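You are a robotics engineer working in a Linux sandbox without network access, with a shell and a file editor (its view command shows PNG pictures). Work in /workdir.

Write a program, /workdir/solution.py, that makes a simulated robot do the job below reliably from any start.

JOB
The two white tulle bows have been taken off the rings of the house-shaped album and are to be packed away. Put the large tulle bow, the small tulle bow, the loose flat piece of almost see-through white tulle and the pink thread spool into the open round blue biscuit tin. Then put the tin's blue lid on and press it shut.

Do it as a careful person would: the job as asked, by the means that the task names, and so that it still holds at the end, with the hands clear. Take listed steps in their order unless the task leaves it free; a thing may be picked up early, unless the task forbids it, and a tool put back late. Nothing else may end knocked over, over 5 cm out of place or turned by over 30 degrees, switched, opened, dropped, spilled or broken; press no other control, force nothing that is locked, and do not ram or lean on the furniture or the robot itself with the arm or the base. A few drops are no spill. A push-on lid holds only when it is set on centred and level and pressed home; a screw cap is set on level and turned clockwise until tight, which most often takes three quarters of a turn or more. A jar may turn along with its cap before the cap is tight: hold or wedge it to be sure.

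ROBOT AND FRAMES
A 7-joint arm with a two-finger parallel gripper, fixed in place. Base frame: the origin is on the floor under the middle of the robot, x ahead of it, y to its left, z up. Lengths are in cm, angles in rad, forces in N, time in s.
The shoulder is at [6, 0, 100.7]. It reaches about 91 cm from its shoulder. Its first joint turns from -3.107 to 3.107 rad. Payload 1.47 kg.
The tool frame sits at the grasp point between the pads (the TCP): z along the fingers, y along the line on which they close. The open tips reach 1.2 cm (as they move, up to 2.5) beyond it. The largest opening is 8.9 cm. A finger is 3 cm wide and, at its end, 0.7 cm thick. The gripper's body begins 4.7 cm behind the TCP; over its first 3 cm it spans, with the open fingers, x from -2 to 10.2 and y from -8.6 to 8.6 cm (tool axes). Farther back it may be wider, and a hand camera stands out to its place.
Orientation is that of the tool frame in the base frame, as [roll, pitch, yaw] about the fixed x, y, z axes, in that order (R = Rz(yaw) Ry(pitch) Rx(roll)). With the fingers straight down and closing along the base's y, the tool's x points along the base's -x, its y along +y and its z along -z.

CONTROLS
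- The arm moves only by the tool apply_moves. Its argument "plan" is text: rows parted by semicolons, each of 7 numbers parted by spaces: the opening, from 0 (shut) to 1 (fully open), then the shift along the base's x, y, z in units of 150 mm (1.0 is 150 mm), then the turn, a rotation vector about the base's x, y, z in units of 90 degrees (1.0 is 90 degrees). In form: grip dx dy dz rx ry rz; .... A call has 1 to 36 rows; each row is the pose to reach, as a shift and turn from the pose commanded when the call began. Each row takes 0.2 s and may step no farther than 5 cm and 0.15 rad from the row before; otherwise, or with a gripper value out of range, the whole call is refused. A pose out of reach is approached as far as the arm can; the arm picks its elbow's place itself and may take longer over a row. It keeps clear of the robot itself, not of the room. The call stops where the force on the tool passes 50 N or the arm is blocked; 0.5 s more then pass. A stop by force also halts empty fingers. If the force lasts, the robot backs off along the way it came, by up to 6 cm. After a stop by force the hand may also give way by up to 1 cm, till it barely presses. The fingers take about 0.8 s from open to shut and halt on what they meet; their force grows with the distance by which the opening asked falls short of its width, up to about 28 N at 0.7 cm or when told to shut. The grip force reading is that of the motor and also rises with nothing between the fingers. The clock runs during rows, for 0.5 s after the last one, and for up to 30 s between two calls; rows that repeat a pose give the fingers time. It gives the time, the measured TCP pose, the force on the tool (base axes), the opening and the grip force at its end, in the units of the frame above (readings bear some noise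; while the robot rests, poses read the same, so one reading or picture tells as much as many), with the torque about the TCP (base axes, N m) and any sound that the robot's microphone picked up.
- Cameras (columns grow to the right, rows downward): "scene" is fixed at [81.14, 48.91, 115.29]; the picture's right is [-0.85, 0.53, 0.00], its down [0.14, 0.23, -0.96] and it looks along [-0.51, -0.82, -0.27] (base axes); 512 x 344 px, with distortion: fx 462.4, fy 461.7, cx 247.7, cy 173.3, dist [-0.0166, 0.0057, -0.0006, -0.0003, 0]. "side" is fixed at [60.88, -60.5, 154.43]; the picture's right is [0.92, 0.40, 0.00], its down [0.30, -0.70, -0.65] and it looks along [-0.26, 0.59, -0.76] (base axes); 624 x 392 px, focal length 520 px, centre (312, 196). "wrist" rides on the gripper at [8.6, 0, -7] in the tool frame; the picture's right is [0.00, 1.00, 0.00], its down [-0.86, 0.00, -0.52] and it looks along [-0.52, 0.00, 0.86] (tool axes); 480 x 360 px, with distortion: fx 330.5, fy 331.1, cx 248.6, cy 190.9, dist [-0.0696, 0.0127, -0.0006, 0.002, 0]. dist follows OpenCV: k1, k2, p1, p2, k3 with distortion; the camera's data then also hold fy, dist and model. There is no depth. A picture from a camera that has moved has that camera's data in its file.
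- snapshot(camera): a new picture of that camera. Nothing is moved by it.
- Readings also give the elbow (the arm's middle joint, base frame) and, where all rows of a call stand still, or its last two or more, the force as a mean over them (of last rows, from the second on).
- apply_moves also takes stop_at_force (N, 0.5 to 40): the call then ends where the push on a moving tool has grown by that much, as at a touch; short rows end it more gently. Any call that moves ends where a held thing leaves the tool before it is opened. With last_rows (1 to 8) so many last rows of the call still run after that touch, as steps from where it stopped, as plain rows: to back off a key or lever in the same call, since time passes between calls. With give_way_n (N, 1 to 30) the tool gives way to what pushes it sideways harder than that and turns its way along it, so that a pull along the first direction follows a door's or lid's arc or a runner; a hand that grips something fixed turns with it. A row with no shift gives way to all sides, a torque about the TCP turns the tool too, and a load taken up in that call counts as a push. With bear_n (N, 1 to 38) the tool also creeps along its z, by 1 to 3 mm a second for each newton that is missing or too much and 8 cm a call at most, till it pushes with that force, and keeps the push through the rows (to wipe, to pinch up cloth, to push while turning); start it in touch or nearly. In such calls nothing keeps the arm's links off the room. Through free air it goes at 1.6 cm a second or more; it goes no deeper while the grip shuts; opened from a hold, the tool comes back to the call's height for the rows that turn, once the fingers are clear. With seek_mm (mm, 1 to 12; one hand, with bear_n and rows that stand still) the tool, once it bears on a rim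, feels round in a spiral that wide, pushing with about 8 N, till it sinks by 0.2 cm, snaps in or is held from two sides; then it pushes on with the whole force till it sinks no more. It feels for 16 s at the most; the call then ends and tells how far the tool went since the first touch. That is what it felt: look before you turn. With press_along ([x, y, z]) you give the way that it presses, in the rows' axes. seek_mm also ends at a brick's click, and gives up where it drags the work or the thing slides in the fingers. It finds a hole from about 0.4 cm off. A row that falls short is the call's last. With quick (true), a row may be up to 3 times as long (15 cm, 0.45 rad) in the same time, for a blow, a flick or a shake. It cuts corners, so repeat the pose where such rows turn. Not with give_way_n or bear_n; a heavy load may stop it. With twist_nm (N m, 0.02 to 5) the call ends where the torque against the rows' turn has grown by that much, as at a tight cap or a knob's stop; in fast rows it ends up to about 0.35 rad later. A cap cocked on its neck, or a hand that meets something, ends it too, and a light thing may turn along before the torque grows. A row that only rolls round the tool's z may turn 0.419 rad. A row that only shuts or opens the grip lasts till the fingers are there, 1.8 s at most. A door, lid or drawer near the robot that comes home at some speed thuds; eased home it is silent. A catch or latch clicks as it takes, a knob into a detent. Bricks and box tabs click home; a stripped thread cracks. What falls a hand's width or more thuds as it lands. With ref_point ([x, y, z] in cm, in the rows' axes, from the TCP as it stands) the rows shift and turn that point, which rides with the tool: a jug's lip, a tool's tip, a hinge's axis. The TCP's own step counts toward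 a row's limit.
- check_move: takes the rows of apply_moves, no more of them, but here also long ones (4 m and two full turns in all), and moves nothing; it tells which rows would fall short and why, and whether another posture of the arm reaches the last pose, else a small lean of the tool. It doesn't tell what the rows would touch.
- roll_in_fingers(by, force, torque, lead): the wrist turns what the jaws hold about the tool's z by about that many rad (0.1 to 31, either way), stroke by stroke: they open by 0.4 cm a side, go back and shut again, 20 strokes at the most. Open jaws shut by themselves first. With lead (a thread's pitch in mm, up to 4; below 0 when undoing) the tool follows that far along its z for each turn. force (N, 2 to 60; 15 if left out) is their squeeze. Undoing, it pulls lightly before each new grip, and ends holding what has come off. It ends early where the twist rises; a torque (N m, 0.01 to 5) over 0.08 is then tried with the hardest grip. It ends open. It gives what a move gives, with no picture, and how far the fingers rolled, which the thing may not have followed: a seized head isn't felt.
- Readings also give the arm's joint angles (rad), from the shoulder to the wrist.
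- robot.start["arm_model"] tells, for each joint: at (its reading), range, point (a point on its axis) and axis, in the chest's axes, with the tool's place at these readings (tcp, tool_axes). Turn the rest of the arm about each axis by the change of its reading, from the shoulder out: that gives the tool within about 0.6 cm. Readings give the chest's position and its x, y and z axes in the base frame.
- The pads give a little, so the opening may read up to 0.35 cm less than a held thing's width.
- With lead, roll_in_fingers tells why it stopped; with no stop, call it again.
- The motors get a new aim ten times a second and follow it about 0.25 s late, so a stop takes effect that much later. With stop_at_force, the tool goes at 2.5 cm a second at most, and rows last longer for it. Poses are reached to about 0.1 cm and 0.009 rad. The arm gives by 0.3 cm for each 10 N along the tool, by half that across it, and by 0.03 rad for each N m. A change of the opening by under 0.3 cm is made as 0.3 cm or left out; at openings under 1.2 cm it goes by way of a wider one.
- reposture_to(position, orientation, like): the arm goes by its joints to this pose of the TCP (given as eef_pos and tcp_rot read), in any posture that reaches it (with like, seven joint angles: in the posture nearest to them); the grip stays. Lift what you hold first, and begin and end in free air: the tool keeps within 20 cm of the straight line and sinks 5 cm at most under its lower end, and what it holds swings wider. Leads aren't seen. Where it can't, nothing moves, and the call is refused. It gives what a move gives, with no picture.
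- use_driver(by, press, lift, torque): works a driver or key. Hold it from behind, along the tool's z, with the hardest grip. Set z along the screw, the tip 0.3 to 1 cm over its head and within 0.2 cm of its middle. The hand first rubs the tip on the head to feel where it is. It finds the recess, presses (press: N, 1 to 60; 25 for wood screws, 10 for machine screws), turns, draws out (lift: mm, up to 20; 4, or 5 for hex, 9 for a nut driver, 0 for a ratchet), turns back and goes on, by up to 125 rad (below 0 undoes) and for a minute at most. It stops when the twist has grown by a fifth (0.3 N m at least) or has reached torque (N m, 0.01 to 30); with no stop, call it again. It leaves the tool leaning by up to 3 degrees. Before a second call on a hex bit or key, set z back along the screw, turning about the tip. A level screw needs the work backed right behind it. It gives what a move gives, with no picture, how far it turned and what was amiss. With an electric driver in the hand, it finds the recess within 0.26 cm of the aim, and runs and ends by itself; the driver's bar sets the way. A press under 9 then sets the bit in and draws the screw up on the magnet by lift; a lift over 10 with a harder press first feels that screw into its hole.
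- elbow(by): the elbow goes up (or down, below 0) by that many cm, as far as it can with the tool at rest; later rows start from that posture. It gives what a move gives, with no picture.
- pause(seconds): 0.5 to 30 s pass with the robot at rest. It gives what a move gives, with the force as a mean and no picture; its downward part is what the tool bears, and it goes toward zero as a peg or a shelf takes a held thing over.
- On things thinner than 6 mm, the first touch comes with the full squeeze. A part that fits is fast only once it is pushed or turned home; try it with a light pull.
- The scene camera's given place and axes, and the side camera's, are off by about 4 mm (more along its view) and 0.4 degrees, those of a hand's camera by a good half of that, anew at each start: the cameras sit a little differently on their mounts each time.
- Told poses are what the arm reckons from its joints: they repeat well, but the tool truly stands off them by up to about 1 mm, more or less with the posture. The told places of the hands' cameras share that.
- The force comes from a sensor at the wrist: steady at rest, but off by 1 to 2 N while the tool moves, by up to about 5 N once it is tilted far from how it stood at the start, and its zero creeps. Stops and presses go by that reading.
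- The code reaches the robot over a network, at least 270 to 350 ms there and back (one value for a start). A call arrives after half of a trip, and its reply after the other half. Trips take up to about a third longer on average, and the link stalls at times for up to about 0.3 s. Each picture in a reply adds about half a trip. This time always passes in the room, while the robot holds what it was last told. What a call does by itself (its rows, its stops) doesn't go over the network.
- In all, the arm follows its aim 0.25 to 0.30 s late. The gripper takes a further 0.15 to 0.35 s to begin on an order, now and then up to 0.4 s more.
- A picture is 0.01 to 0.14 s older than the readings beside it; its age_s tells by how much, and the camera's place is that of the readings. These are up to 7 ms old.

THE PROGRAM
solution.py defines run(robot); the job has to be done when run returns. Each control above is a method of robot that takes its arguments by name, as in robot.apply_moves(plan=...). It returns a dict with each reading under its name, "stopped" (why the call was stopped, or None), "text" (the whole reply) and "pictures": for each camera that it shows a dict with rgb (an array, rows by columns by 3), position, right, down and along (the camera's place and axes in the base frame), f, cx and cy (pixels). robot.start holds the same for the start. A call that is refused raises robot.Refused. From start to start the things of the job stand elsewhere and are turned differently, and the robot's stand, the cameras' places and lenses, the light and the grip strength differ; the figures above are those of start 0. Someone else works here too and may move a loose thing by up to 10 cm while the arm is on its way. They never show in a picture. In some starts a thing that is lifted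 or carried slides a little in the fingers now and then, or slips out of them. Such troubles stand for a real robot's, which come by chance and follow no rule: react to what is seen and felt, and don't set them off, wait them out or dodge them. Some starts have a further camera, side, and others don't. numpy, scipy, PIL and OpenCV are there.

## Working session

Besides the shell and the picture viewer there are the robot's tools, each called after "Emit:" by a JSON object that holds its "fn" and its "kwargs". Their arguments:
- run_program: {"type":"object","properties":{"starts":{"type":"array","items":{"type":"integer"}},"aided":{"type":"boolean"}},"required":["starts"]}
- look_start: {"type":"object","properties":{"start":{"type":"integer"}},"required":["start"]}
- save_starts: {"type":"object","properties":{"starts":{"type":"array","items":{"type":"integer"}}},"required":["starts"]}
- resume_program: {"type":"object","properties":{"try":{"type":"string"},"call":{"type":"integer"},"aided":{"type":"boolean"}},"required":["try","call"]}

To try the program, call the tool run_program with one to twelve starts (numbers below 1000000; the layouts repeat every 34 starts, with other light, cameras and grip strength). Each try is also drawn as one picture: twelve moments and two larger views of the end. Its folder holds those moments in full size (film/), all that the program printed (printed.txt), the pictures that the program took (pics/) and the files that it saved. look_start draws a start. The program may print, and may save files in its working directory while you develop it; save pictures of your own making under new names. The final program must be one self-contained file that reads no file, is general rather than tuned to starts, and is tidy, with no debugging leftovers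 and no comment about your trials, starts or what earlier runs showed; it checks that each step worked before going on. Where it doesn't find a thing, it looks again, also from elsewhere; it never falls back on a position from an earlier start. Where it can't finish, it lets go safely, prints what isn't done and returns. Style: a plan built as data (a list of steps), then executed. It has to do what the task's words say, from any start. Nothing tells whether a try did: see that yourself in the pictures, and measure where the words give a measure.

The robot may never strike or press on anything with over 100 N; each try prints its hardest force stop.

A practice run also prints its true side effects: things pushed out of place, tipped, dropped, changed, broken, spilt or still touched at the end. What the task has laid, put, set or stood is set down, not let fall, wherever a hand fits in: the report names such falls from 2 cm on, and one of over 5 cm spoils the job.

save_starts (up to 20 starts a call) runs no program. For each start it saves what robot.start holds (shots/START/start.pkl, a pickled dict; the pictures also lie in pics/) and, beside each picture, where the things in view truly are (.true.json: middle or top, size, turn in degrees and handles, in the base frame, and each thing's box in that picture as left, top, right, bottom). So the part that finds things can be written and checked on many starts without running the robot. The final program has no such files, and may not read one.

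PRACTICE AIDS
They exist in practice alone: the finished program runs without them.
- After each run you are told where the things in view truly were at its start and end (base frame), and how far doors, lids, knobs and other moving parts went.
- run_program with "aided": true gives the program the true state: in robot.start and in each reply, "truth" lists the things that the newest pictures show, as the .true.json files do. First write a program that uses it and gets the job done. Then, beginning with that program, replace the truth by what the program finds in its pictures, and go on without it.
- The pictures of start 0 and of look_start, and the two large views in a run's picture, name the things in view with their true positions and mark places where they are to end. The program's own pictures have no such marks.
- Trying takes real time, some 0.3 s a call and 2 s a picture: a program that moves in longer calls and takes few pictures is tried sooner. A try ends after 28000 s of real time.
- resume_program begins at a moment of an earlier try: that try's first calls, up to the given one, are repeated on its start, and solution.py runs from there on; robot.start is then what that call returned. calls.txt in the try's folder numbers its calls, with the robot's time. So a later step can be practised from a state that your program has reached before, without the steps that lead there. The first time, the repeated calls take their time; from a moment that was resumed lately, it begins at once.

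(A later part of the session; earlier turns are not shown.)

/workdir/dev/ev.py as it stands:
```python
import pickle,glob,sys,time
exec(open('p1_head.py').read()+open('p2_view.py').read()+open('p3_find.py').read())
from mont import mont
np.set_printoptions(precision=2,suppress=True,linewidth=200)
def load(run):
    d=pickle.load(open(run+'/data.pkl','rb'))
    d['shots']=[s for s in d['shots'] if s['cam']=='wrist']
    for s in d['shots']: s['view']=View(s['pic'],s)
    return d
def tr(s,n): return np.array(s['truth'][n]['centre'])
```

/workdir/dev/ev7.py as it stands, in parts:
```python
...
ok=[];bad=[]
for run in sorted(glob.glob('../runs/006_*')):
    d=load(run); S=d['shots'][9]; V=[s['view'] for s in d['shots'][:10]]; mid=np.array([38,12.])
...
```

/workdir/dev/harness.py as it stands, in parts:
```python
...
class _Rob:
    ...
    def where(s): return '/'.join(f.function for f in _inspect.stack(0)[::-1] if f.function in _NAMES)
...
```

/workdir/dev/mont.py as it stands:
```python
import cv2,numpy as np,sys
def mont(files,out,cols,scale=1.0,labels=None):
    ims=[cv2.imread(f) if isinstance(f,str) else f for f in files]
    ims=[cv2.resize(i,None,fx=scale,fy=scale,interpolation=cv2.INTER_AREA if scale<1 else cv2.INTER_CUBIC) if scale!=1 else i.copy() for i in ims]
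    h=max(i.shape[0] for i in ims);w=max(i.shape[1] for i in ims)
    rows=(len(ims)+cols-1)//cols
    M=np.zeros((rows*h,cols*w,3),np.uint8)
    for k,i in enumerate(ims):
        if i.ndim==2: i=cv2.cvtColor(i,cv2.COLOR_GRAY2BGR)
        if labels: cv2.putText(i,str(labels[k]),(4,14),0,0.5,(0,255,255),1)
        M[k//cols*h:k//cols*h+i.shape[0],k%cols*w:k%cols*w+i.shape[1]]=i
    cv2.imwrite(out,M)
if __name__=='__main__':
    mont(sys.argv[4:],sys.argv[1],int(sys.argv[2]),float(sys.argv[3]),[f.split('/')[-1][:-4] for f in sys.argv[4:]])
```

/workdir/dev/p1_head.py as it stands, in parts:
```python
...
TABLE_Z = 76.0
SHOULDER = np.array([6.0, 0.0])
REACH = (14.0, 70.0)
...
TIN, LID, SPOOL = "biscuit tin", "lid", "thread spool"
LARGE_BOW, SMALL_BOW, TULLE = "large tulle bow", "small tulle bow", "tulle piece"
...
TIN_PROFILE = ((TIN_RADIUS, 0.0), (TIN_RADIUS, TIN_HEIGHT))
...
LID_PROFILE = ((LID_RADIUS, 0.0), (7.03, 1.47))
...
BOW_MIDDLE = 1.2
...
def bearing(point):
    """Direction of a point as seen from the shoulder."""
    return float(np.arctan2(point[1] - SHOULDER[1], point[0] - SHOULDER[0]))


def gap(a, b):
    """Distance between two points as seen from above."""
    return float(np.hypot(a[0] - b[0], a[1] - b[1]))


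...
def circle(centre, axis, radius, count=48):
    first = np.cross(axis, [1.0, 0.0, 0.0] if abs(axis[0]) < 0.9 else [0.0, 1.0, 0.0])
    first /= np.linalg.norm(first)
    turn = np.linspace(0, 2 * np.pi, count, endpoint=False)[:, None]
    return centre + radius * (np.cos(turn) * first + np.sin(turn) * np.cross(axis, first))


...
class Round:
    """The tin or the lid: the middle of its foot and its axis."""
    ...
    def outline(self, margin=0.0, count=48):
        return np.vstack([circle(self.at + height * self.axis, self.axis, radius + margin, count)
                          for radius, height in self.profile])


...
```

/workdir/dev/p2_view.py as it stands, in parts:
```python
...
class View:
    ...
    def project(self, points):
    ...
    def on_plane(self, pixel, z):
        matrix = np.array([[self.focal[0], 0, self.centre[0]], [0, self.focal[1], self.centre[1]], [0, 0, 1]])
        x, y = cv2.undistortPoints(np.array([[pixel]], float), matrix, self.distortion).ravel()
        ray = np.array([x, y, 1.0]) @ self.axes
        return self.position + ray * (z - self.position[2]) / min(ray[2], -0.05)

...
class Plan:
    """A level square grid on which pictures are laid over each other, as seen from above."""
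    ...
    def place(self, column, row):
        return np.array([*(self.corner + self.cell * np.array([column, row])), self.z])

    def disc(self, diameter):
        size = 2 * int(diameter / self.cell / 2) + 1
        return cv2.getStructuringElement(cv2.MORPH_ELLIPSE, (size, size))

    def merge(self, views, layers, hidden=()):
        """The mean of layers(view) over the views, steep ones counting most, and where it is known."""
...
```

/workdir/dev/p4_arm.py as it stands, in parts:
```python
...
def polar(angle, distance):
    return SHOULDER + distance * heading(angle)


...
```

Emit:
{"fn": "run_program", "kwargs": {"starts": [26,33,5,22,0,8], "aided": true}}

```text
start 26: the program ran to its end; ended at 62 s after 35 calls; force stops 0; side effects: none; picture: runs/008_start26/film.png
truly, at the start (base frame, cm): tulle piece middle [40.4, -0.3, 76.3], its own corners [[35.8, 5.1, 76.0], [36.6, -5.6, 76.0], [44.8, -5.6, 76.0], [44.0, 5.1, 76.0]], 100% lying open; biscuit tin middle [25.2, 6.9, 78.5], turned 22.0 degrees; thread spool middle [31.7, 51.1, 78.1], turned -153.0 degrees; large tulle bow middle [51.4, 12.0, 77.2], its own corners [[53.1, 6.4, 77.7], [49.1, 12.9, 76.4], [54.1, 15.5, 77.3], [52.6, 17.7, 78.1]], 49% lying open; small tulle bow middle [56.0, 28.8, 76.7], its own corners [[57.9, 30.8, 79.1], [58.2, 28.7, 78.8], [57.6, 26.4, 78.4], [57.3, 32.0, 78.7]], 35% lying open; lid middle [40.0, 38.0, 77.7], turned -90.0 degrees; card tag middle [71.3, 25.6, 76.1], turned -86.0 degrees; card tag middle [70.8, 18.0, 76.1], turned -92.0 degrees; window frame middle [50.4, 55.5, 76.1], turned -93.0 degrees; card tag middle [71.2, 10.5, 76.1], turned -87.0 degrees; desk lamp head middle [82.8, 20.7, 114.1], turned to 0.0 degrees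 (shut 0.0, open 50.0); window backing middle [61.2, 55.5, 76.1], turned -88.0 degrees
truly, at the end (base frame, cm): tulle piece middle [40.4, -0.3, 76.3], its own corners [[35.8, 5.1, 76.0], [36.6, -5.6, 76.0], [44.8, -5.6, 76.0], [44.0, 5.1, 76.0]], 100% lying open; biscuit tin middle [25.2, 6.9, 78.5], turned 22.0 degrees; thread spool middle [31.7, 51.1, 78.1], turned -153.0 degrees; large tulle bow middle [51.4, 12.0, 77.2], its own corners [[53.1, 6.4, 77.7], [49.1, 12.9, 76.4], [54.1, 15.5, 77.3], [52.6, 17.7, 78.1]], 49% lying open; small tulle bow middle [56.0, 28.8, 76.7], its own corners [[57.9, 30.8, 79.1], [58.2, 28.7, 78.8], [57.6, 26.4, 78.4], [57.3, 32.0, 78.7]], 35% lying open; large tulle bow knot middle [60.3, -18.0, 95.4], turned to 0.0 degrees (shut 0.0, open 188.0); album cover middle [57.9, -22.0, 86.0], turned to 24.8 degrees (shut 0.0, open 255.0); card tag middle [61.6, -17.6, 82.5], turned -100.0 degrees; small tulle bow knot middle [58.8, -26.6, 95.4], turned to 0.0 degrees (shut 0.0, open 188.0); striped album page middle [61.0, -22.0, 84.7], turned to 9.2 degrees (shut 0.0, open 255.0); flowered album page middle [61.5, -22.5, 85.0], turned to 9.6 degrees (shut 0.0, open 255.0); dotted album page middle [63.3, -22.7, 85.0], turned to 2.8 degrees (shut 0.0, open 255.0); mini album middle [63.1, -22.8, 86.6], turned -90.0 degrees; card tag middle [71.2, 10.5, 76.1], turned -87.0 degrees; lid middle [40.0, 38.0, 77.7], turned -90.0 degrees; card tag middle [70.8, 18.0, 76.1], turned -92.0 degrees
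truly, parts that move: desk lamp head turns from 0 (shut) to 50 (open) degrees: 0 at the start, 0 to 0 on the way, 0 at the end; large tulle bow knot turns from 0 (shut) to 188 (open) degrees: 0 at the start, 0 to 0 on the way, 0 at the end; album cover turns from 0 (shut) to 255 (open) degrees: 24.8 at the start, 24.8 to 24.8 on the way, 24.8 at the end; small tulle bow knot turns from 0 (shut) to 188 (open) degrees: 0 at the start, 0 to 0 on the way, 0 at the end; striped album page turns from 0 (shut) to 255 (open) degrees: 9.2 at the start, 9.2 to 9.2 on the way, 9.2 at the end; flowered album page turns from 0 (shut) to 255 (open) degrees: 9.6 at the start, 9.6 to 9.6 on the way, 9.6 at the end; dotted album page turns from 0 (shut) to 255 (open) degrees: 2.8 at the start, 2.8 to 2.8 on the way, 2.8 at the end
Traceback (most recent call last):
  File "solution.py", line 990, in run
    try: _run(rob)
         ~~~~^^^^^
  File "solution.py", line 945, in run
    if not carry_out(job, *step):
           ~~~~~~~~~^^^^^^^^^^^^
  File "solution.py", line 987, in wrapped
    ok = inner(job, aim, *a); rob.log('== STEP', aim, ok, {n[:5]: np.round(t.at, 2).tolist() for n, t in job.known.items()}); show(); return ok
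                                                                                                                              ~~~~^^
  File "solution.py", line 984, in show
    elif t: rob.log('   T', n, np.round(t['centre'] - (0 if n == TIN else c), 1), t.get('tilt'), t.get('foot_top_z'))
                                        ~~~~~~~~~~~~^~~~~~~~~~~~~~~~~~~~~~~~
TypeError: unsupported operand type(s) for -: 'list' and 'int'

start 33: the program ran to its end; ended at 506 s after 315 calls; force stops 0; side effects: none; picture: runs/008_start33/film.png
truly, at the start (base frame, cm): tulle piece middle [40.4, -5.3, 76.3], its own corners [[35.8, 0.1, 76.0], [36.6, -10.6, 76.0], [44.8, -10.6, 76.0], [44.0, 0.1, 76.0]], 100% lying open; biscuit tin middle [38.8, 8.2, 78.5], turned 91.0 degrees; thread spool middle [26.5, 3.1, 78.1], turned 30.0 degrees; large tulle bow middle [51.4, 7.0, 77.2], its own corners [[53.1, 1.4, 77.7], [49.1, 7.9, 76.4], [54.1, 10.5, 77.3], [52.6, 12.7, 78.1]], 49% lying open; small tulle bow middle [56.0, 23.8, 76.7], its own corners [[57.9, 25.8, 79.1], [58.2, 23.7, 78.8], [57.6, 21.4, 78.4], [57.3, 27.0, 78.7]], 35% lying open; lid middle [40.0, 33.0, 77.7], turned -90.0 degrees; album cover middle [57.9, -27.0, 86.0], turned to 24.8 degrees (shut 0.0, open 255.0); card tag middle [61.6, -22.6, 82.5], turned -100.0 degrees; striped album page middle [61.0, -27.0, 84.7], turned to 9.2 degrees (shut 0.0, open 255.0)
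truly, at the end (base frame, cm): tulle piece middle [40.4, -5.3, 76.3], its own corners [[35.8, 0.1, 76.0], [36.6, -10.6, 76.0], [44.8, -10.6, 76.0], [44.0, 0.1, 76.0]], 100% lying open; biscuit tin middle [38.8, 8.2, 78.5], turned 91.0 degrees; thread spool middle [26.5, 3.1, 78.1], turned 30.0 degrees; large tulle bow middle [51.4, 7.0, 77.2], its own corners [[53.1, 1.4, 77.7], [49.1, 7.9, 76.4], [54.1, 10.5, 77.3], [52.6, 12.7, 78.1]], 49% lying open; small tulle bow middle [56.0, 23.8, 76.7], its own corners [[57.9, 25.8, 79.1], [58.2, 23.7, 78.8], [57.6, 21.4, 78.4], [57.3, 27.0, 78.7]], 35% lying open; album cover middle [57.9, -27.0, 86.0], turned to 24.8 degrees (shut 0.0, open 255.0); striped album page middle [61.0, -27.0, 84.7], turned to 9.2 degrees (shut 0.0, open 255.0); flowered album page middle [61.5, -27.5, 85.0], turned to 9.6 degrees (shut 0.0, open 255.0); card tag middle [61.6, -22.6, 82.5], turned -100.0 degrees; dotted album page middle [63.3, -27.7, 85.0], turned to 2.8 degrees (shut 0.0, open 255.0)
truly, parts that move: album cover turns from 0 (shut) to 255 (open) degrees: 24.8 at the start, 24.8 to 24.8 on the way, 24.8 at the end; striped album page turns from 0 (shut) to 255 (open) degrees: 9.2 at the start, 9.2 to 9.2 on the way, 9.2 at the end; desk lamp head turns from 0 (shut) to 50 (open) degrees: 0 at the start, 0 to 0 on the way, 0 at the end; flowered album page turns from 0 (shut) to 255 (open) degrees: 9.6 at the start, 9.6 to 9.6 on the way, 9.6 at the end; dotted album page turns from 0 (shut) to 255 (open) degrees: 2.8 at the start, 2.8 to 2.8 on the way, 2.8 at the end; striped photo flap turns from 0 (shut) to 165 (open) degrees: 0 at the start, 0 to 0 on the way, 0 at the end; small tulle bow knot turns from 0 (shut) to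 188 (open) degrees: 0 at the start, 0 to 0 on the way, 0 at the end; large tulle bow knot turns from 0 (shut) to 188 (open) degrees: 0 at the start, 0 to 0 on the way, 0 at the end
Setback (find the things): the small tulle bow is not to be seen
Setback (find the things): the small tulle bow is not to be seen
Setback (find the things): the small tulle bow is not to be seen
Setback (find the things): the small tulle bow is not to be seen
Setback (find the things): the small tulle bow is not to be seen
Traceback (most recent call last):
  File "solution.py", line 990, in run
    try: _run(rob)
         ~~~~^^^^^
  File "solution.py", line 945, in run
    if not carry_out(job, *step):
           ~~~~~~~~~^^^^^^^^^^^^
  File "solution.py", line 987, in wrapped
    ok = inner(job, aim, *a); rob.log('== STEP', aim, ok, {n[:5]: np.round(t.at, 2).tolist() for n, t in job.known.items()}); show(); return ok
                                                                                                                              ~~~~^^
  File "solution.py", line 984, in show
    elif t: rob.log('   T', n, np.round(t['centre'] - (0 if n == TIN else c), 1), t.get('tilt'), t.get('foot_top_z'))
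                                        ~~~~~~~~~~~~^~~~~~~~~~~~~~~~~~~~~~~~
TypeError: unsupported operand type(s) for -: 'list' and 'int'

start 5: the program ran to its end; ended at 300 s after 186 calls; force stops 0; side effects: none; picture: runs/008_start5/film.png
truly, at the start (base frame, cm): tulle piece middle [45.4, -0.3, 76.3], its own corners [[40.8, 5.1, 76.0], [41.6, -5.6, 76.0], [49.8, -5.6, 76.0], [49.0, 5.1, 76.0]], 100% lying open; biscuit tin middle [30.4, 14.2, 78.5], turned 19.0 degrees; thread spool middle [30.1, 34.3, 78.1], turned -73.0 degrees; large tulle bow middle [56.4, 12.0, 77.2], its own corners [[58.1, 6.4, 77.7], [54.1, 12.9, 76.4], [59.1, 15.5, 77.3], [57.6, 17.7, 78.1]], 49% lying open; small tulle bow middle [61.0, 28.8, 76.7], its own corners [[62.9, 30.7, 79.1], [63.2, 28.7, 78.8], [62.6, 26.4, 78.4], [62.3, 32.0, 78.7]], 35% lying open; large tulle bow knot middle [65.3, -18.0, 95.4], turned to 0.0 degrees (shut 0.0, open 188.0); album cover middle [62.9, -22.0, 86.0], turned to 24.8 degrees (shut 0.0, open 255.0); striped album page middle [66.0, -22.0, 84.7], turned to 9.2 degrees (shut 0.0, open 255.0); flowered album page middle [66.5, -22.5, 85.0], turned to 9.6 degrees (shut 0.0, open 255.0); card tag middle [66.6, -17.6, 82.5], turned -100.0 degrees; dotted album page middle [68.3, -22.7, 85.0], turned to 2.8 degrees (shut 0.0, open 255.0); mini album middle [68.1, -22.8, 86.6], turned -90.0 degrees
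truly, at the end (base frame, cm): tulle piece middle [45.4, -0.3, 76.3], its own corners [[40.8, 5.1, 76.0], [41.6, -5.6, 76.0], [49.8, -5.6, 76.0], [49.0, 5.1, 76.0]], 100% lying open; biscuit tin middle [30.4, 14.2, 78.5], turned 19.0 degrees; thread spool middle [30.1, 34.3, 78.1], turned -73.0 degrees; large tulle bow middle [56.4, 12.0, 77.2], its own corners [[58.1, 6.4, 77.7], [54.1, 12.9, 76.4], [59.1, 15.5, 77.3], [57.6, 17.7, 78.1]], 49% lying open; small tulle bow middle [61.0, 28.8, 76.7], its own corners [[62.9, 30.7, 79.1], [63.2, 28.7, 78.8], [62.6, 26.4, 78.4], [62.3, 32.0, 78.7]], 35% lying open; lid middle [45.0, 38.0, 77.7], turned -90.0 degrees
truly, parts that move: large tulle bow knot turns from 0 (shut) to 188 (open) degrees: 0 at the start, 0 to 0 on the way, 0 at the end; album cover turns from 0 (shut) to 255 (open) degrees: 24.8 at the start, 24.8 to 24.8 on the way, 24.8 at the end; striped album page turns from 0 (shut) to 255 (open) degrees: 9.2 at the start, 9.2 to 9.2 on the way, 9.2 at the end; flowered album page turns from 0 (shut) to 255 (open) degrees: 9.6 at the start, 9.6 to 9.6 on the way, 9.6 at the end; dotted album page turns from 0 (shut) to 255 (open) degrees: 2.8 at the start, 2.8 to 2.8 on the way, 2.8 at the end; desk lamp head turns from 0 (shut) to 50 (open) degrees: 0 at the start, 0 to 0 on the way, 0 at the end
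Setback (find the things): the small tulle bow is not to be seen
Setback (find the things): the small tulle bow is not to be seen
Setback (find the things): the arm can't reach [  6.  33. 103.]
Setback (find the things): the arm can't reach [  6.  33. 103.]
Setback (find the things): the arm can't reach [ 15.  34. 106.]
Traceback (most recent call last):
  File "solution.py", line 990, in run
    try: _run(rob)
         ~~~~^^^^^
  File "solution.py", line 945, in run
    if not carry_out(job, *step):
           ~~~~~~~~~^^^^^^^^^^^^
  File "solution.py", line 987, in wrapped
    ok = inner(job, aim, *a); rob.log('== STEP', aim, ok, {n[:5]: np.round(t.at, 2).tolist() for n, t in job.known.items()}); show(); return ok
                                                                                                                              ~~~~^^
  File "solution.py", line 984, in show
    elif t: rob.log('   T', n, np.round(t['centre'] - (0 if n == TIN else c), 1), t.get('tilt'), t.get('foot_top_z'))
                                        ~~~~~~~~~~~~^~~~~~~~~~~~~~~~~~~~~~~~
TypeError: unsupported operand type(s) for -: 'list' and 'int'

start 22: the program ran to its end; ended at 105 s after 67 calls; force stops 0; side effects: none; picture: runs/008_start22/film.png
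truly, at the start (base frame, cm): tulle piece middle [45.4, -0.3, 76.3], its own corners [[40.8, 5.1, 76.0], [41.6, -5.6, 76.0], [49.8, -5.6, 76.0], [49.0, 5.1, 76.0]], 100% lying open; biscuit tin middle [46.5, 14.3, 78.5], turned -166.0 degrees; thread spool middle [30.5, 41.4, 78.1], turned -99.0 degrees; large tulle bow middle [56.3, 12.0, 77.2], its own corners [[58.1, 6.4, 77.7], [54.1, 12.9, 76.4], [59.1, 15.5, 77.3], [57.6, 17.7, 78.1]], 51% lying open; small tulle bow middle [61.0, 28.8, 76.7], its own corners [[62.9, 30.7, 79.1], [63.2, 28.7, 78.8], [62.6, 26.4, 78.4], [62.3, 32.0, 78.7]], 35% lying open; lid middle [45.0, 38.0, 77.7], turned -90.0 degrees; card tag middle [75.8, 18.0, 76.1], turned -92.0 degrees; card tag middle [76.3, 25.6, 76.1], turned -86.0 degrees; card tag middle [76.2, 10.5, 76.1], turned -87.0 degrees; desk lamp head middle [87.8, 20.7, 114.1], turned to 0.0 degrees (shut 0.0, open 50.0)
truly, at the end (base frame, cm): tulle piece middle [45.4, -0.3, 76.3], its own corners [[40.8, 5.1, 76.0], [41.6, -5.6, 76.0], [49.8, -5.6, 76.0], [49.0, 5.1, 76.0]], 100% lying open; biscuit tin middle [46.5, 14.3, 78.5], turned -166.0 degrees; thread spool middle [30.5, 41.4, 78.1], turned -99.0 degrees; large tulle bow middle [56.3, 12.0, 77.2], its own corners [[58.1, 6.4, 77.7], [54.1, 12.9, 76.4], [59.1, 15.5, 77.3], [57.6, 17.7, 78.1]], 51% lying open; small tulle bow middle [61.0, 28.8, 76.7], its own corners [[62.9, 30.7, 79.1], [63.2, 28.7, 78.8], [62.6, 26.4, 78.4], [62.3, 32.0, 78.7]], 35% lying open; album cover middle [62.9, -22.0, 86.0], turned to 24.8 degrees (shut 0.0, open 255.0); card tag middle [66.6, -17.6, 82.5], turned -100.0 degrees; striped album page middle [66.0, -22.0, 84.7], turned to 9.2 degrees (shut 0.0, open 255.0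); flowered album page middle [66.5, -22.5, 85.0], turned to 9.6 degrees (shut 0.0, open 255.0); dotted album page middle [68.3, -22.7, 85.0], turned to 2.8 degrees (shut 0.0, open 255.0); mini album middle [68.1, -22.8, 86.6], turned -90.0 degrees; card tag middle [76.2, 10.5, 76.1], turned -87.0 degrees; lid middle [45.0, 38.0, 77.7], turned -90.0 degrees; card tag middle [75.8, 18.0, 76.1], turned -92.0 degrees
truly, parts that move: desk lamp head turns from 0 (shut) to 50 (open) degrees: 0 at the start, 0 to 0 on the way, 0 at the end; album cover turns from 0 (shut) to 255 (open) degrees: 24.8 at the start, 24.8 to 24.8 on the way, 24.8 at the end; striped album page turns from 0 (shut) to 255 (open) degrees: 9.2 at the start, 9.2 to 9.2 on the way, 9.2 at the end; flowered album page turns from 0 (shut) to 255 (open) degrees: 9.6 at the start, 9.6 to 9.6 on the way, 9.6 at the end; dotted album page turns from 0 (shut) to 255 (open) degrees: 2.8 at the start, 2.8 to 2.8 on the way, 2.8 at the end; large tulle bow knot turns from 0 (shut) to 188 (open) degrees: 0 at the start, 0 to 0 on the way, 0 at the end
Setback (find the things): the arm can't reach [-18.  25. 102.]
Traceback (most recent call last):
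  File "solution.py", line 990, in run
    try: _run(rob)
         ~~~~^^^^^
  File "solution.py", line 945, in run
    if not carry_out(job, *step):
           ~~~~~~~~~^^^^^^^^^^^^
  File "solution.py", line 987, in wrapped
    ok = inner(job, aim, *a); rob.log('== STEP', aim, ok, {n[:5]: np.round(t.at, 2).tolist() for n, t in job.known.items()}); show(); return ok
                                                                                                                              ~~~~^^
  File "solution.py", line 984, in show
    elif t: rob.log('   T', n, np.round(t['centre'] - (0 if n == TIN else c), 1), t.get('tilt'), t.get('foot_top_z'))
                                        ~~~~~~~~~~~~^~~~~~~~~~~~~~~~~~~~~~~~
TypeError: unsupported operand type(s) for -: 'list' and 'int'

start 0: the program ran to its end; ended at 55 s after 33 calls; force stops 0; side effects: none; picture: runs/008_start0/film.png
truly, at the start (base frame, cm): tulle piece middle [35.5, -28.8, 76.3], its own corners [[36.0, -21.6, 76.0], [29.0, -29.9, 76.0], [34.8, -35.7, 76.0], [41.8, -27.5, 76.0]], 100% lying open; biscuit tin middle [44.6, -9.8, 78.5], turned 61.0 degrees; thread spool middle [27.3, -10.6, 78.1], turned -47.0 degrees; large tulle bow middle [51.9, -27.8, 77.2], its own corners [[49.2, -33.0, 77.7], [50.9, -25.6, 76.4], [56.3, -27.3, 77.3], [56.8, -24.7, 78.1]], 49% lying open; small tulle bow middle [67.1, -19.2, 76.7], its own corners [[69.8, -19.2, 79.1], [68.5, -20.8, 78.8], [66.5, -22.0, 78.4], [70.2, -17.9, 78.7]], 35% lying open; lid middle [62.2, -1.4, 77.7], turned -135.0 degrees
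truly, at the end (base frame, cm): tulle piece middle [35.5, -28.8, 76.3], its own corners [[36.0, -21.6, 76.0], [29.0, -29.9, 76.0], [34.8, -35.7, 76.0], [41.8, -27.5, 76.0]], 100% lying open; biscuit tin middle [44.6, -9.8, 78.5], turned 61.0 degrees; thread spool middle [27.3, -10.6, 78.1], turned -47.0 degrees; large tulle bow middle [51.9, -27.8, 77.2], its own corners [[49.2, -33.0, 77.7], [50.9, -25.6, 76.4], [56.3, -27.3, 77.3], [56.8, -24.7, 78.1]], 49% lying open; small tulle bow middle [67.1, -19.2, 76.7], its own corners [[69.8, -19.2, 79.1], [68.5, -20.8, 78.8], [66.5, -22.0, 78.4], [70.2, -17.9, 78.7]], 35% lying open; album cover middle [32.5, -56.5, 86.0], turned to 24.8 degrees (shut 0.0, open 255.0); card tag middle [38.2, -56.0, 82.5], turned -145.0 degrees; striped album page middle [34.7, -58.7, 84.7], turned to 9.2 degrees (shut 0.0, open 255.0); flowered album page middle [34.7, -59.4, 85.0], turned to 9.6 degrees (shut 0.0, open 255.0); dotted album page middle [35.8, -60.8, 85.0], turned to 2.8 degrees (shut 0.0, open 255.0); mini album middle [35.6, -60.8, 86.6], turned -135.0 degrees; card tag middle [64.9, -42.9, 76.1], turned -132.0 degrees; lid middle [62.2, -1.4, 77.7], turned -135.0 degrees
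truly, parts that move: album cover turns from 0 (shut) to 255 (open) degrees: 24.8 at the start, 24.8 to 24.8 on the way, 24.8 at the end; striped album page turns from 0 (shut) to 255 (open) degrees: 9.2 at the start, 9.2 to 9.2 on the way, 9.2 at the end; flowered album page turns from 0 (shut) to 255 (open) degrees: 9.6 at the start, 9.6 to 9.6 on the way, 9.6 at the end; dotted album page turns from 0 (shut) to 255 (open) degrees: 2.8 at the start, 2.8 to 2.8 on the way, 2.8 at the end; desk lamp head turns from 0 (shut) to 50 (open) degrees: 0 at the start, 0 to 0 on the way, 0 at the end
Traceback (most recent call last):
  File "solution.py", line 990, in run
    try: _run(rob)
         ~~~~^^^^^
  File "solution.py", line 945, in run
    if not carry_out(job, *step):
           ~~~~~~~~~^^^^^^^^^^^^
  File "solution.py", line 987, in wrapped
    ok = inner(job, aim, *a); rob.log('== STEP', aim, ok, {n[:5]: np.round(t.at, 2).tolist() for n, t in job.known.items()}); show(); return ok
                                                                                                                              ~~~~^^
  File "solution.py", line 984, in show
    elif t: rob.log('   T', n, np.round(t['centre'] - (0 if n == TIN else c), 1), t.get('tilt'), t.get('foot_top_z'))
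                                        ~~~~~~~~~~~~^~~~~~~~~~~~~~~~~~~~~~~~
TypeError: unsupported operand type(s) for -: 'list' and 'int'

start 8: the program ran to its end; ended at 60 s after 33 calls; force stops 0; side effects: none; picture: runs/008_start8/film.png
truly, at the start (base frame, cm): tulle piece middle [40.4, -0.3, 76.3], its own corners [[35.8, 5.1, 76.0], [36.6, -5.6, 76.0], [44.8, -5.6, 76.0], [44.0, 5.1, 76.0]], 100% lying open; biscuit tin middle [33.7, 18.9, 78.5], turned -123.0 degrees; thread spool middle [33.1, 6.3, 78.1], turned 58.0 degrees; large tulle bow middle [51.4, 12.0, 77.2], its own corners [[53.1, 6.4, 77.7], [49.1, 12.9, 76.4], [54.1, 15.5, 77.3], [52.6, 17.7, 78.1]], 49% lying open; small tulle bow middle [56.0, 28.9, 76.7], its own corners [[57.9, 30.8, 79.1], [58.2, 28.7, 78.8], [57.6, 26.4, 78.4], [57.3, 32.0, 78.7]], 35% lying open; lid middle [40.0, 38.0, 77.7], turned -90.0 degrees; window frame middle [50.4, 55.5, 76.1], turned -93.0 degrees
truly, at the end (base frame, cm): tulle piece middle [40.4, -0.3, 76.3], its own corners [[35.8, 5.1, 76.0], [36.6, -5.6, 76.0], [44.8, -5.6, 76.0], [44.0, 5.1, 76.0]], 100% lying open; biscuit tin middle [33.7, 18.9, 78.5], turned -123.0 degrees; thread spool middle [33.1, 6.3, 78.1], turned 58.0 degrees; large tulle bow middle [51.4, 12.0, 77.2], its own corners [[53.1, 6.4, 77.7], [49.1, 12.9, 76.4], [54.1, 15.5, 77.3], [52.6, 17.7, 78.1]], 49% lying open; small tulle bow middle [56.0, 28.9, 76.7], its own corners [[57.9, 30.8, 79.1], [58.2, 28.7, 78.8], [57.6, 26.4, 78.4], [57.3, 32.0, 78.7]], 35% lying open; album cover middle [57.9, -22.0, 86.0], turned to 24.8 degrees (shut 0.0, open 255.0); striped album page middle [61.1, -22.0, 84.7], turned to 9.2 degrees (shut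 0.0, open 255.0); flowered album page middle [61.6, -22.4, 85.0], turned to 9.6 degrees (shut 0.0, open 255.0); dotted album page middle [63.3, -22.7, 85.0], turned to 2.8 degrees (shut 0.0, open 255.0); mini album middle [63.1, -22.8, 86.6], turned -90.0 degrees; card tag middle [71.2, 10.5, 76.1], turned -87.0 degrees; lid middle [40.0, 38.0, 77.7], turned -90.0 degrees; card tag middle [70.8, 18.0, 76.1], turned -92.0 degrees
truly, parts that move: desk lamp head turns from 0 (shut) to 50 (open) degrees: 0 at the start, 0 to 0 on the way, 0 at the end; album cover turns from 0 (shut) to 255 (open) degrees: 24.8 at the start, 24.8 to 24.8 on the way, 24.8 at the end; striped album page turns from 0 (shut) to 255 (open) degrees: 9.2 at the start, 9.2 to 9.2 on the way, 9.2 at the end; flowered album page turns from 0 (shut) to 255 (open) degrees: 9.6 at the start, 9.6 to 9.6 on the way, 9.6 at the end; dotted album page turns from 0 (shut) to 255 (open) degrees: 2.8 at the start, 2.8 to 2.8 on the way, 2.8 at the end; large tulle bow knot turns from 0 (shut) to 188 (open) degrees: 0 at the start, 0 to 0 on the way, 0 at the end
Traceback (most recent call last):
  File "solution.py", line 990, in run
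    try: _run(rob)
         ~~~~^^^^^
  File "solution.py", line 945, in run
    if not carry_out(job, *step):
           ~~~~~~~~~^^^^^^^^^^^^
  File "solution.py", line 987, in wrapped
    ok = inner(job, aim, *a); rob.log('== STEP', aim, ok, {n[:5]: np.round(t.at, 2).tolist() for n, t in job.known.items()}); show(); return ok
                                                                                                                              ~~~~^^
  File "solution.py", line 984, in show
    elif t: rob.log('   T', n, np.round(t['centre'] - (0 if n == TIN else c), 1), t.get('tilt'), t.get('foot_top_z'))
                                        ~~~~~~~~~~~~^~~~~~~~~~~~~~~~~~~~~~~~
TypeError: unsupported operand type(s) for -: 'list' and 'int'
```

```bash
cd /workdir/dev; sed -i "s/np.round(t\['centre'\] - (0 if n == TIN else c), 1)/np.round(np.array(t['centre']) - (0 if n == TIN else c), 1)/" harness.py; grep -h "STEP" ../runs/008_start{26,22,0,8}/log.txt | cut -c1-260; grep -v SNAP ../runs/008_start5/log.txt | grep -E "reach|!!" | cut -c1-260 | head -8; cat > ev8.py <<'E'
from ev import *
ims=[];lab=[]
for r in ('33','5'):
    d=load('../runs/008_start'+r); S=d['shots']; c=tr(S[9],LARGE_BOW); n=0
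    for i,s in enumerate(S[:45]):
        v=s['view']; p=v.project(c)
        if 30<p[0]<450 and 20<p[1]<330 and v.free[int(p[1]),int(p[0])] and n<6:
            n+=1; im=s['pic']['rgb'][...,::-1].copy(); cv2.circle(im,(int(p[0]),int(p[1])),60,(0,200,0),1); ims.append(im); lab.append(f"{r} {i} {s['tag'][-14:]}")
mont(ims,'m.png',4,.8,lab)
E
python ev8.py
```

```text
== STEP find the things True {'biscu': [25.18, 7.24, 76.38], 'lid': [39.65, 37.91, 76.15], 'threa': [31.49, 50.93, 78.15], 'large': [51.08, 12.51, 77.2], 'small': [56.16, 28.59, 77.2], 'tulle': [40.7, -0.27, 76.2]}
    ok = inner(job, aim, *a); rob.log('== STEP', aim, ok, {n[:5]: np.round(t.at, 2).tolist() for n, t in job.known.items()}); show(); return ok
== STEP find the things True {'biscu': [46.63, 13.99, 75.73], 'lid': [45.34, 37.87, 75.51], 'threa': [30.73, 41.23, 78.15], 'large': [56.6, 12.23, 77.2], 'small': [61.53, 28.34, 77.2], 'tulle': [45.65, -0.6, 76.2]}
    ok = inner(job, aim, *a); rob.log('== STEP', aim, ok, {n[:5]: np.round(t.at, 2).tolist() for n, t in job.known.items()}); show(); return ok
== STEP find the things True {'biscu': [44.71, -9.76, 75.95], 'lid': [62.31, -1.26, 75.77], 'threa': [27.34, -10.66, 78.15], 'large': [52.39, -27.26, 77.2], 'small': [67.11, -19.61, 77.2], 'tulle': [35.75, -28.98, 76.2]}
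    ok = inner(job, aim, *a); rob.log('== STEP', aim, ok, {n[:5]: np.round(t.at, 2).tolist() for n, t in job.known.items()}); show(); return ok
== STEP find the things True {'biscu': [33.8, 18.66, 76.15], 'lid': [40.21, 38.06, 75.98], 'threa': [33.06, 5.91, 78.15], 'large': [51.6, 12.45, 77.2], 'small': [56.67, 28.54, 77.2], 'tulle': [40.7, -0.6, 76.2]}
    ok = inner(job, aim, *a); rob.log('== STEP', aim, ok, {n[:5]: np.round(t.at, 2).tolist() for n, t in job.known.items()}); show(); return ok
!! Setback (find the things): the small tulle bow is not to be seen
!! Setback (find the things): the small tulle bow is not to be seen
146 find_things/locate/sweep 232.1 [33.74, 10.28, 102.57] F [0.2, -0.2, 0.1] M [0.05, 0.02] w 8.89   ["out of reach, approached as far as the arm can: row 23 (row 23: the arm would meet the robot's body; short by "] 190
147 find_things/locate/sweep 233.1 [33.7, 10.38, 102.58] F [0.5, -0.2, 0.0] M [0.05, 0.06] w 8.89   ["out of reach, approached as far as the arm can: row 1 (row 1: the arm would meet the robot's body; short by 2."] 190
148 find_things/locate/sweep 234.1 [33.61, 10.56, 102.58] F [0.2, -0.2, -0.1] M [0.05, 0.03] w 8.89   ["out of reach, approached as far as the arm can: row 1 (row 1: the arm would meet the robot's body; short by 2."] 191
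!! Setback (find the things): the arm can't reach [  6.  33. 103.]
180 find_things/locate/sweep 293.5 [33.63, 10.32, 102.68] F [-0.3, -0.6, 0.2] M [0.1, -0.06] w 8.89   ["out of reach, approached as far as the arm can: row 23 (row 23: the arm would meet the robot's body; short by "] 236
181 find_things/locate/sweep 294.5 [33.63, 10.51, 102.66] F [0.0, -0.6, 0.0] M [0.11, -0.01] w 8.89   ["out of reach, approached as far as the arm can: row 1 (row 1: the arm would meet the robot's body; short by 2."] 237
```

View /workdir/dev/m.png

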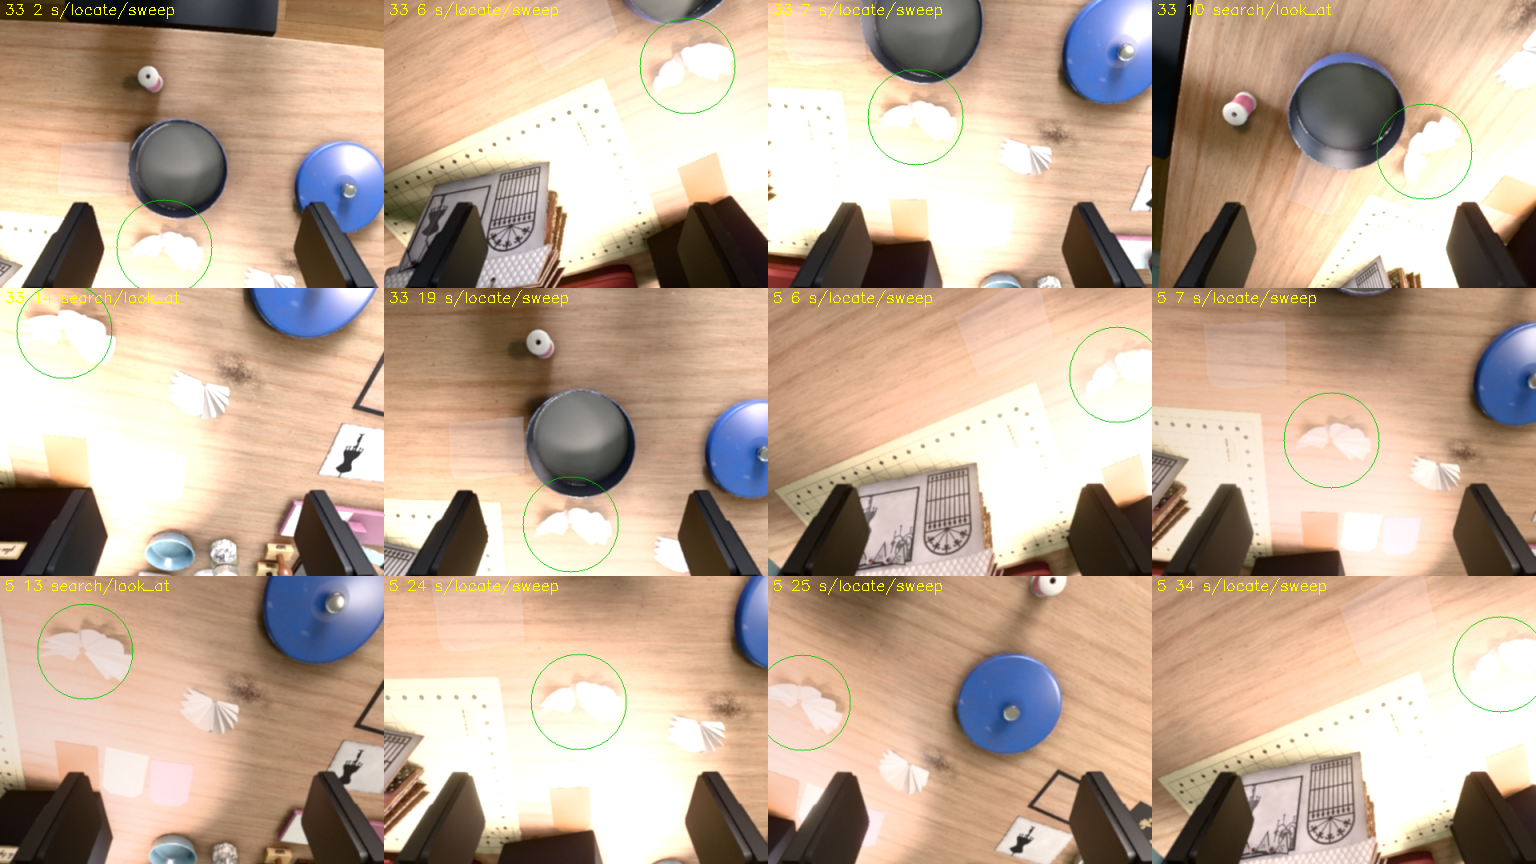

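```bash
cd /workdir/dev; cat > bw.py <<'E'
from ev import *
def blobs(views, middle, half, hidden=(), dbg=False):
    plan = Plan(middle, half + 8, TABLE_Z + BOW_MIDDLE)
    (cool, bright), known = plan.merge(views, lambda view: [view.coolness, view.brightness], hidden)
    cool = cv2.medianBlur(cool, 3)
    pleats = cv2.GaussianBlur(bright, (0, 0), 0.7) - cv2.GaussianBlur(bright, (0, 0), 1.5)
    smooth = cv2.GaussianBlur(np.where(known, cool, 0), (0, 0), 1.0)
    wood = cv2.erode(np.where(known, smooth, np.float32(9)), plan.disc(7.5))
    wood = cv2.dilate(np.where(known, wood, np.float32(-9)), plan.disc(7.5))
    whitest = cv2.dilate(cv2.medianBlur(np.where(known, cool, np.float32(-9)), 5), plan.disc(5.0))
    mask = known & (cool - wood > np.maximum(0.015, 0.45 * (whitest - wood)))
    mask = cv2.morphologyEx(mask.astype(np.uint8), cv2.MORPH_CLOSE, plan.disc(1.0))
    mask = cv2.morphologyEx(mask, cv2.MORPH_OPEN, plan.disc(1.5))
    if dbg: return plan,cool,mask,known
    count, labels = cv2.connectedComponents(mask)
    out = []
    for blob in range(1, count):
        inside = (labels == blob).astype(np.uint8)
        area = inside.sum() * plan.cell ** 2
        if not 12 < area < 50: continue
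        core = cv2.erode(inside, plan.disc(1.3)) & cv2.erode(known.astype(np.uint8), plan.disc(2.5)) > 0
        around = cv2.dilate(inside, plan.disc(4.0)) > cv2.dilate(inside, plan.disc(1.0))
        if not core.any() or known[around].mean() < 0.5: continue
        cover=known[around].mean(); around &= known
        white, ground = np.median(cool[inside > 0]), np.median(bright[around])
        cells = np.argwhere(inside)[:, ::-1].astype(float)
        direction = np.linalg.eigh(np.cov(cells.T))[1][:, 1]
        reach = (cells - cells.mean(0)) @ direction
        centre = cells.mean(0) + direction * (reach.min() + reach.max()) / 2
        length = np.ptp(reach) * plan.cell; width=np.ptp((cells - cells.mean(0)) @ [-direction[1],direction[0]])*plan.cell
        rect=cv2.minAreaRect(cells.astype(np.float32))[1]
        out.append((plan.place(*centre),np.array([area,length,width,inside.sum()/((rect[0]+1)*(rect[1]+1)),white,*(white-np.percentile(cool[around],[15,50,70])),100*pleats[core].std(),
            min(np.percentile(bright[core], 10), np.percentile(bright[around], 20))-ground,np.percentile(bright[around],8)-np.median(bright[core]),cover])))
    return out
HEAD='area len wid fill white c15 c50 c70 pleat even shadow cover'
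def hid(S): return [Round(TIN_PROFILE,np.array([*tr(S,TIN)[:2],76])).outline(.3),Round(LID_PROFILE,np.array([*tr(S,LID)[:2],76])).outline(.3)]
if __name__=='__main__':
    ims=[];lab=[]
    for r,sets in (('33',[range(10),range(16,30),[7],[19]]),('5',[range(10),range(16,30),[7],[24]])):
        S=load('../runs/008_start'+r)['shots']; c=tr(S[9],LARGE_BOW)
        for ix in sets:
            V=[S[i]['view'] for i in ix]; plan,cool,mask,known=blobs(V,c+[6,6,0],12,hid(S[9]),True)
            im=np.dstack([((cool+.4)*550).clip(0,255)*known]*3).astype(np.uint8); im=cv2.resize(im,None,fx=3,fy=3,interpolation=0)
            cv2.drawContours(im,cv2.findContours(cv2.resize(mask,None,fx=3,fy=3,interpolation=0),1,1)[0],-1,(0,0,255),1); ims.append(im[::-1].copy()); lab.append(f'{r} {ix}')
            print(r,ix,[(np.round(p[:2]-c[:2],1),f) for p,f in blobs(V,c,12,hid(S[9])) if gap(p,c)<4])
    print(HEAD); mont(ims,'m.png',4,1,lab)
E
python bw.py
```

```text
33 range(0, 10) [(array([0.2, 0.5]), array([36.54, 10.77,  5.17,  0.64, -0.  ,  0.36,  0.17,  0.13,  0.39, -0.16, -0.3 ,  1.  ]))]
33 range(16, 30) [(array([0.2, 0.5]), array([36.27, 10.75,  5.18,  0.64, -0.  ,  0.35,  0.14,  0.1 ,  0.33, -0.17, -0.29,  1.  ]))]
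33 [7] [(array([0.3, 0.5]), array([37.35, 10.78,  5.22,  0.64,  0.  ,  0.38,  0.16,  0.13,  0.45, -0.17, -0.33,  1.  ]))]
33 [19] [(array([0.1, 0.5]), array([37.26, 10.77,  5.31,  0.62,  0.  ,  0.34,  0.2 ,  0.18,  0.5 , -0.17, -0.36,  0.97]))]
5 range(0, 10) [(array([-0. ,  0.6]), array([33.66, 10.35,  4.96,  0.63, -0.06,  0.25,  0.17,  0.12,  0.29, -0.06, -0.19,  1.  ]))]
5 range(16, 30) [(array([-0.1,  0.7]), array([33.84,  9.97,  5.14,  0.63, -0.03,  0.27,  0.14,  0.1 ,  0.3 , -0.08, -0.18,  1.  ]))]
5 [7] [(array([-0.1,  0.7]), array([35.82, 10.49,  5.16,  0.63, -0.11,  0.25,  0.15,  0.14,  0.59, -0.1 , -0.25,  1.  ]))]
5 [24] [(array([-0.1,  0.7]), array([36.  , 10.53,  5.16,  0.65, -0.  ,  0.29,  0.13,  0.1 ,  0.25, -0.07, -0.16,  1.  ]))]
area len wid fill white c15 c50 c70 pleat even shadow cover
```

View /workdir/dev/m.png

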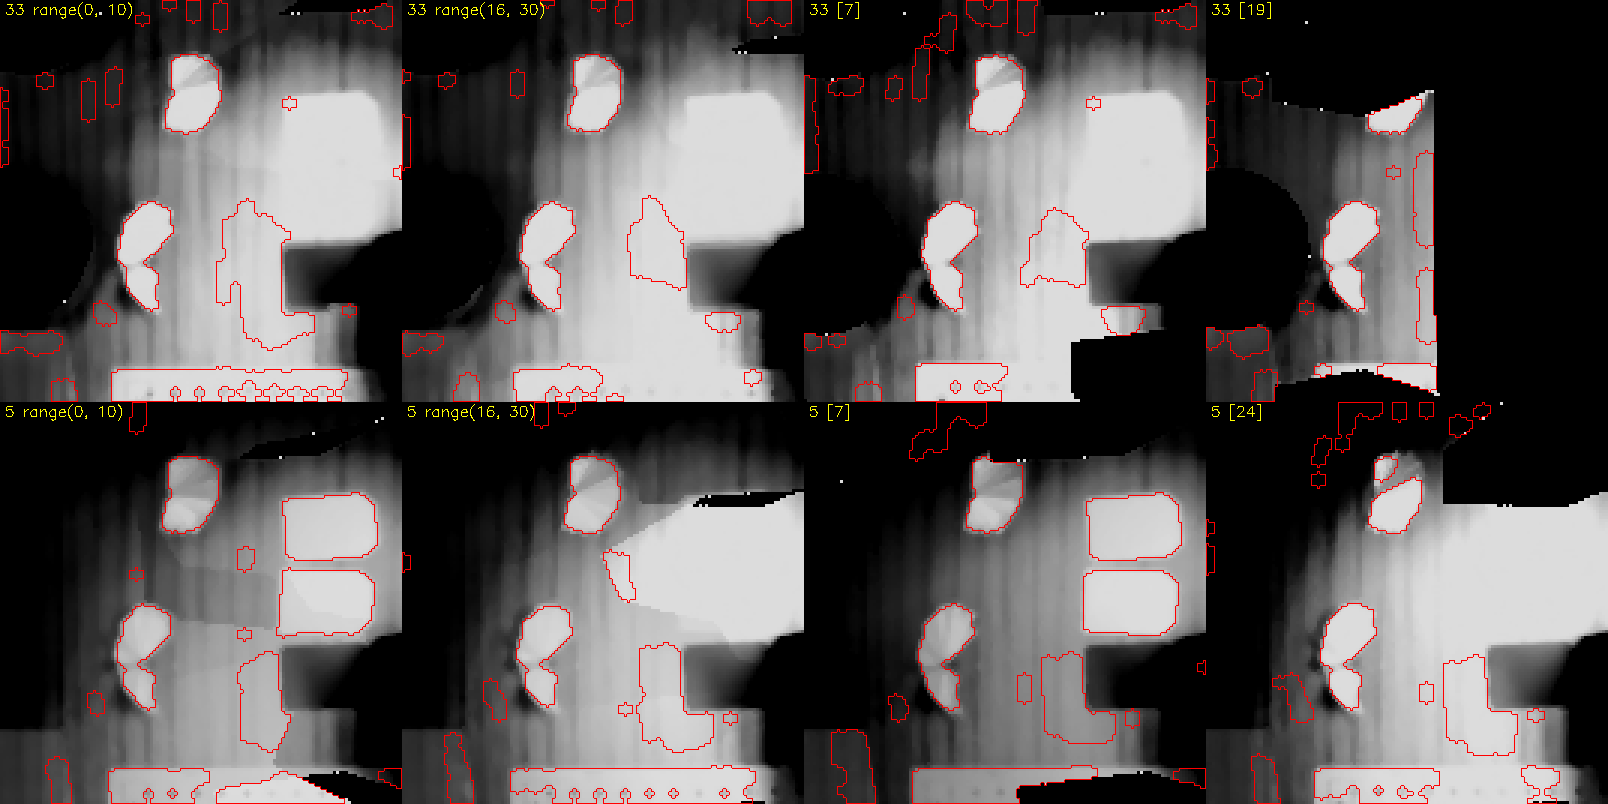

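```bash
cd /workdir/dev; cat > bw2.py <<'E'
from bw import *
ok=[];bad=[]
for run in sorted(glob.glob('../runs/006_*')+glob.glob('../runs/008_*')):
    S=load(run)['shots']; H=hid(S[9]); B=[tr(S[9],n) for n in (LARGE_BOW,SMALL_BOW)]
    sets=[('S',[s['view'] for s in S[:10]],polar(.3,25),68)]+[(i,[s['view']],s['view'].on_plane((240,150),76),14) for i,s in enumerate(S[:32]) if i>=10]
    for tag,V,m,h in sets:
        for p,f in blobs(V,m,h,H):
            if REACH[0]<gap(p,SHOULDER)<REACH[1] and gap(p,m)<h and -1.1<bearing(p)<1.6:
                g=min(gap(p,b) for b in B); (ok if g<1.3 else bad if g>4 else []).append((run[8:].replace('start',''),tag,np.round(p[:2]),f))
pickle.dump((ok,bad),open('bw.pkl','wb'))
O=np.array([o[3] for o in ok]); print(len(ok),len(bad),HEAD); print(np.percentile(O,[0,3,50,97,100],axis=0))
E
python bw2.py; cat > bw3.py <<'E'
import pickle,numpy as np
np.set_printoptions(precision=2,suppress=True,linewidth=200)
ok,bad=pickle.load(open('bw.pkl','rb'))
def f(x):
    area,L,W,fill,white,c15,c50,c70,pleat,even,shadow,cover=x
    return 18<area<44 and 6<L<12.5 and 3.3<W<6.4 and -.35<white<.2 and c70>.05 and even>-.5 and cover>.6
print('lost',[(o[:2],o[3]) for o in ok if not f(o[3])])
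B=[b for b in bad if f(b[3])]; print(len(B))
for b in B[:30]: print(*b)
E
python bw3.py
```

```text
Traceback (most recent call last):
  File "/workdir/dev/bw2.py", line 5, in <module>
    sets=[('S',[s['view'] for s in S[:10]],polar(.3,25),68)]+[(i,[s['view']],s['view'].on_plane((240,150),76),14) for i,s in enumerate(S[:32]) if i>=10]
                                           ^^^^^
NameError: name 'polar' is not defined
Traceback (most recent call last):
  File "/workdir/dev/bw3.py", line 3, in <module>
    ok,bad=pickle.load(open('bw.pkl','rb'))
                       ~~~~^^^^^^^^^^^^^^^
FileNotFoundError: [Errno 2] No such file or directory: 'bw.pkl'
```

```bash
cd /workdir/dev; sed -i "s/+open('p3_find.py').read())/+open('p3_find.py').read()+open('p4_arm.py').read()+open('p5_job.py').read())/" ev.py; python bw2.py; python bw3.py
```

```text
114 712 area len wid fill white c15 c50 c70 pleat even shadow cover
[[26.64  7.1   3.82  0.58 -0.23  0.15  0.11  0.08  0.27 -0.34 -0.52  0.71]
 [27.9   7.18  4.16  0.62 -0.17  0.19  0.13  0.1   0.54 -0.27 -0.46  0.74]
 [34.11  9.97  5.09  0.67 -0.1   0.29  0.22  0.19  2.26 -0.17 -0.32  1.  ]
 [37.42 10.78  5.75  0.8   0.    0.37  0.31  0.28  4.14 -0.06 -0.2   1.  ]
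 [38.88 10.83  6.09  0.81  0.01  0.44  0.34  0.32  5.78 -0.03 -0.17  1.  ]]
lost []
7
006_10 S [ 16. -16.] [19.44  6.8   3.96  0.65 -0.35  0.36  0.25  0.21  2.83 -0.49 -0.5   1.  ]
006_29 S [ 69. -25.] [35.37  9.34  5.65  0.65 -0.15  0.33  0.1   0.05  8.18 -0.36 -0.91  1.  ]
006_31 10 [42. -5.] [43.2  10.73  4.61  0.83 -0.23  0.11  0.09  0.08  1.37 -0.13 -0.17  0.86]
006_4 S [ 8. 25.] [31.14 10.54  3.54  0.8   0.    0.37  0.3   0.23  2.28 -0.45 -0.49  1.  ]
006_9 S [ 16. -16.] [18.54  6.36  4.25  0.67 -0.16  0.27  0.24  0.21  2.13 -0.44 -0.55  1.  ]
008_33 31 [ 8. 26.] [27.54 10.6   3.35  0.69 -0.17  0.7   0.51  0.38  4.46 -0.44 -0.5   1.  ]
008_5 16 [21. 15.] [28.89 10.01  5.58  0.51 -0.18  0.96  0.48  0.35  4.64 -0.31 -1.55  0.83]
```

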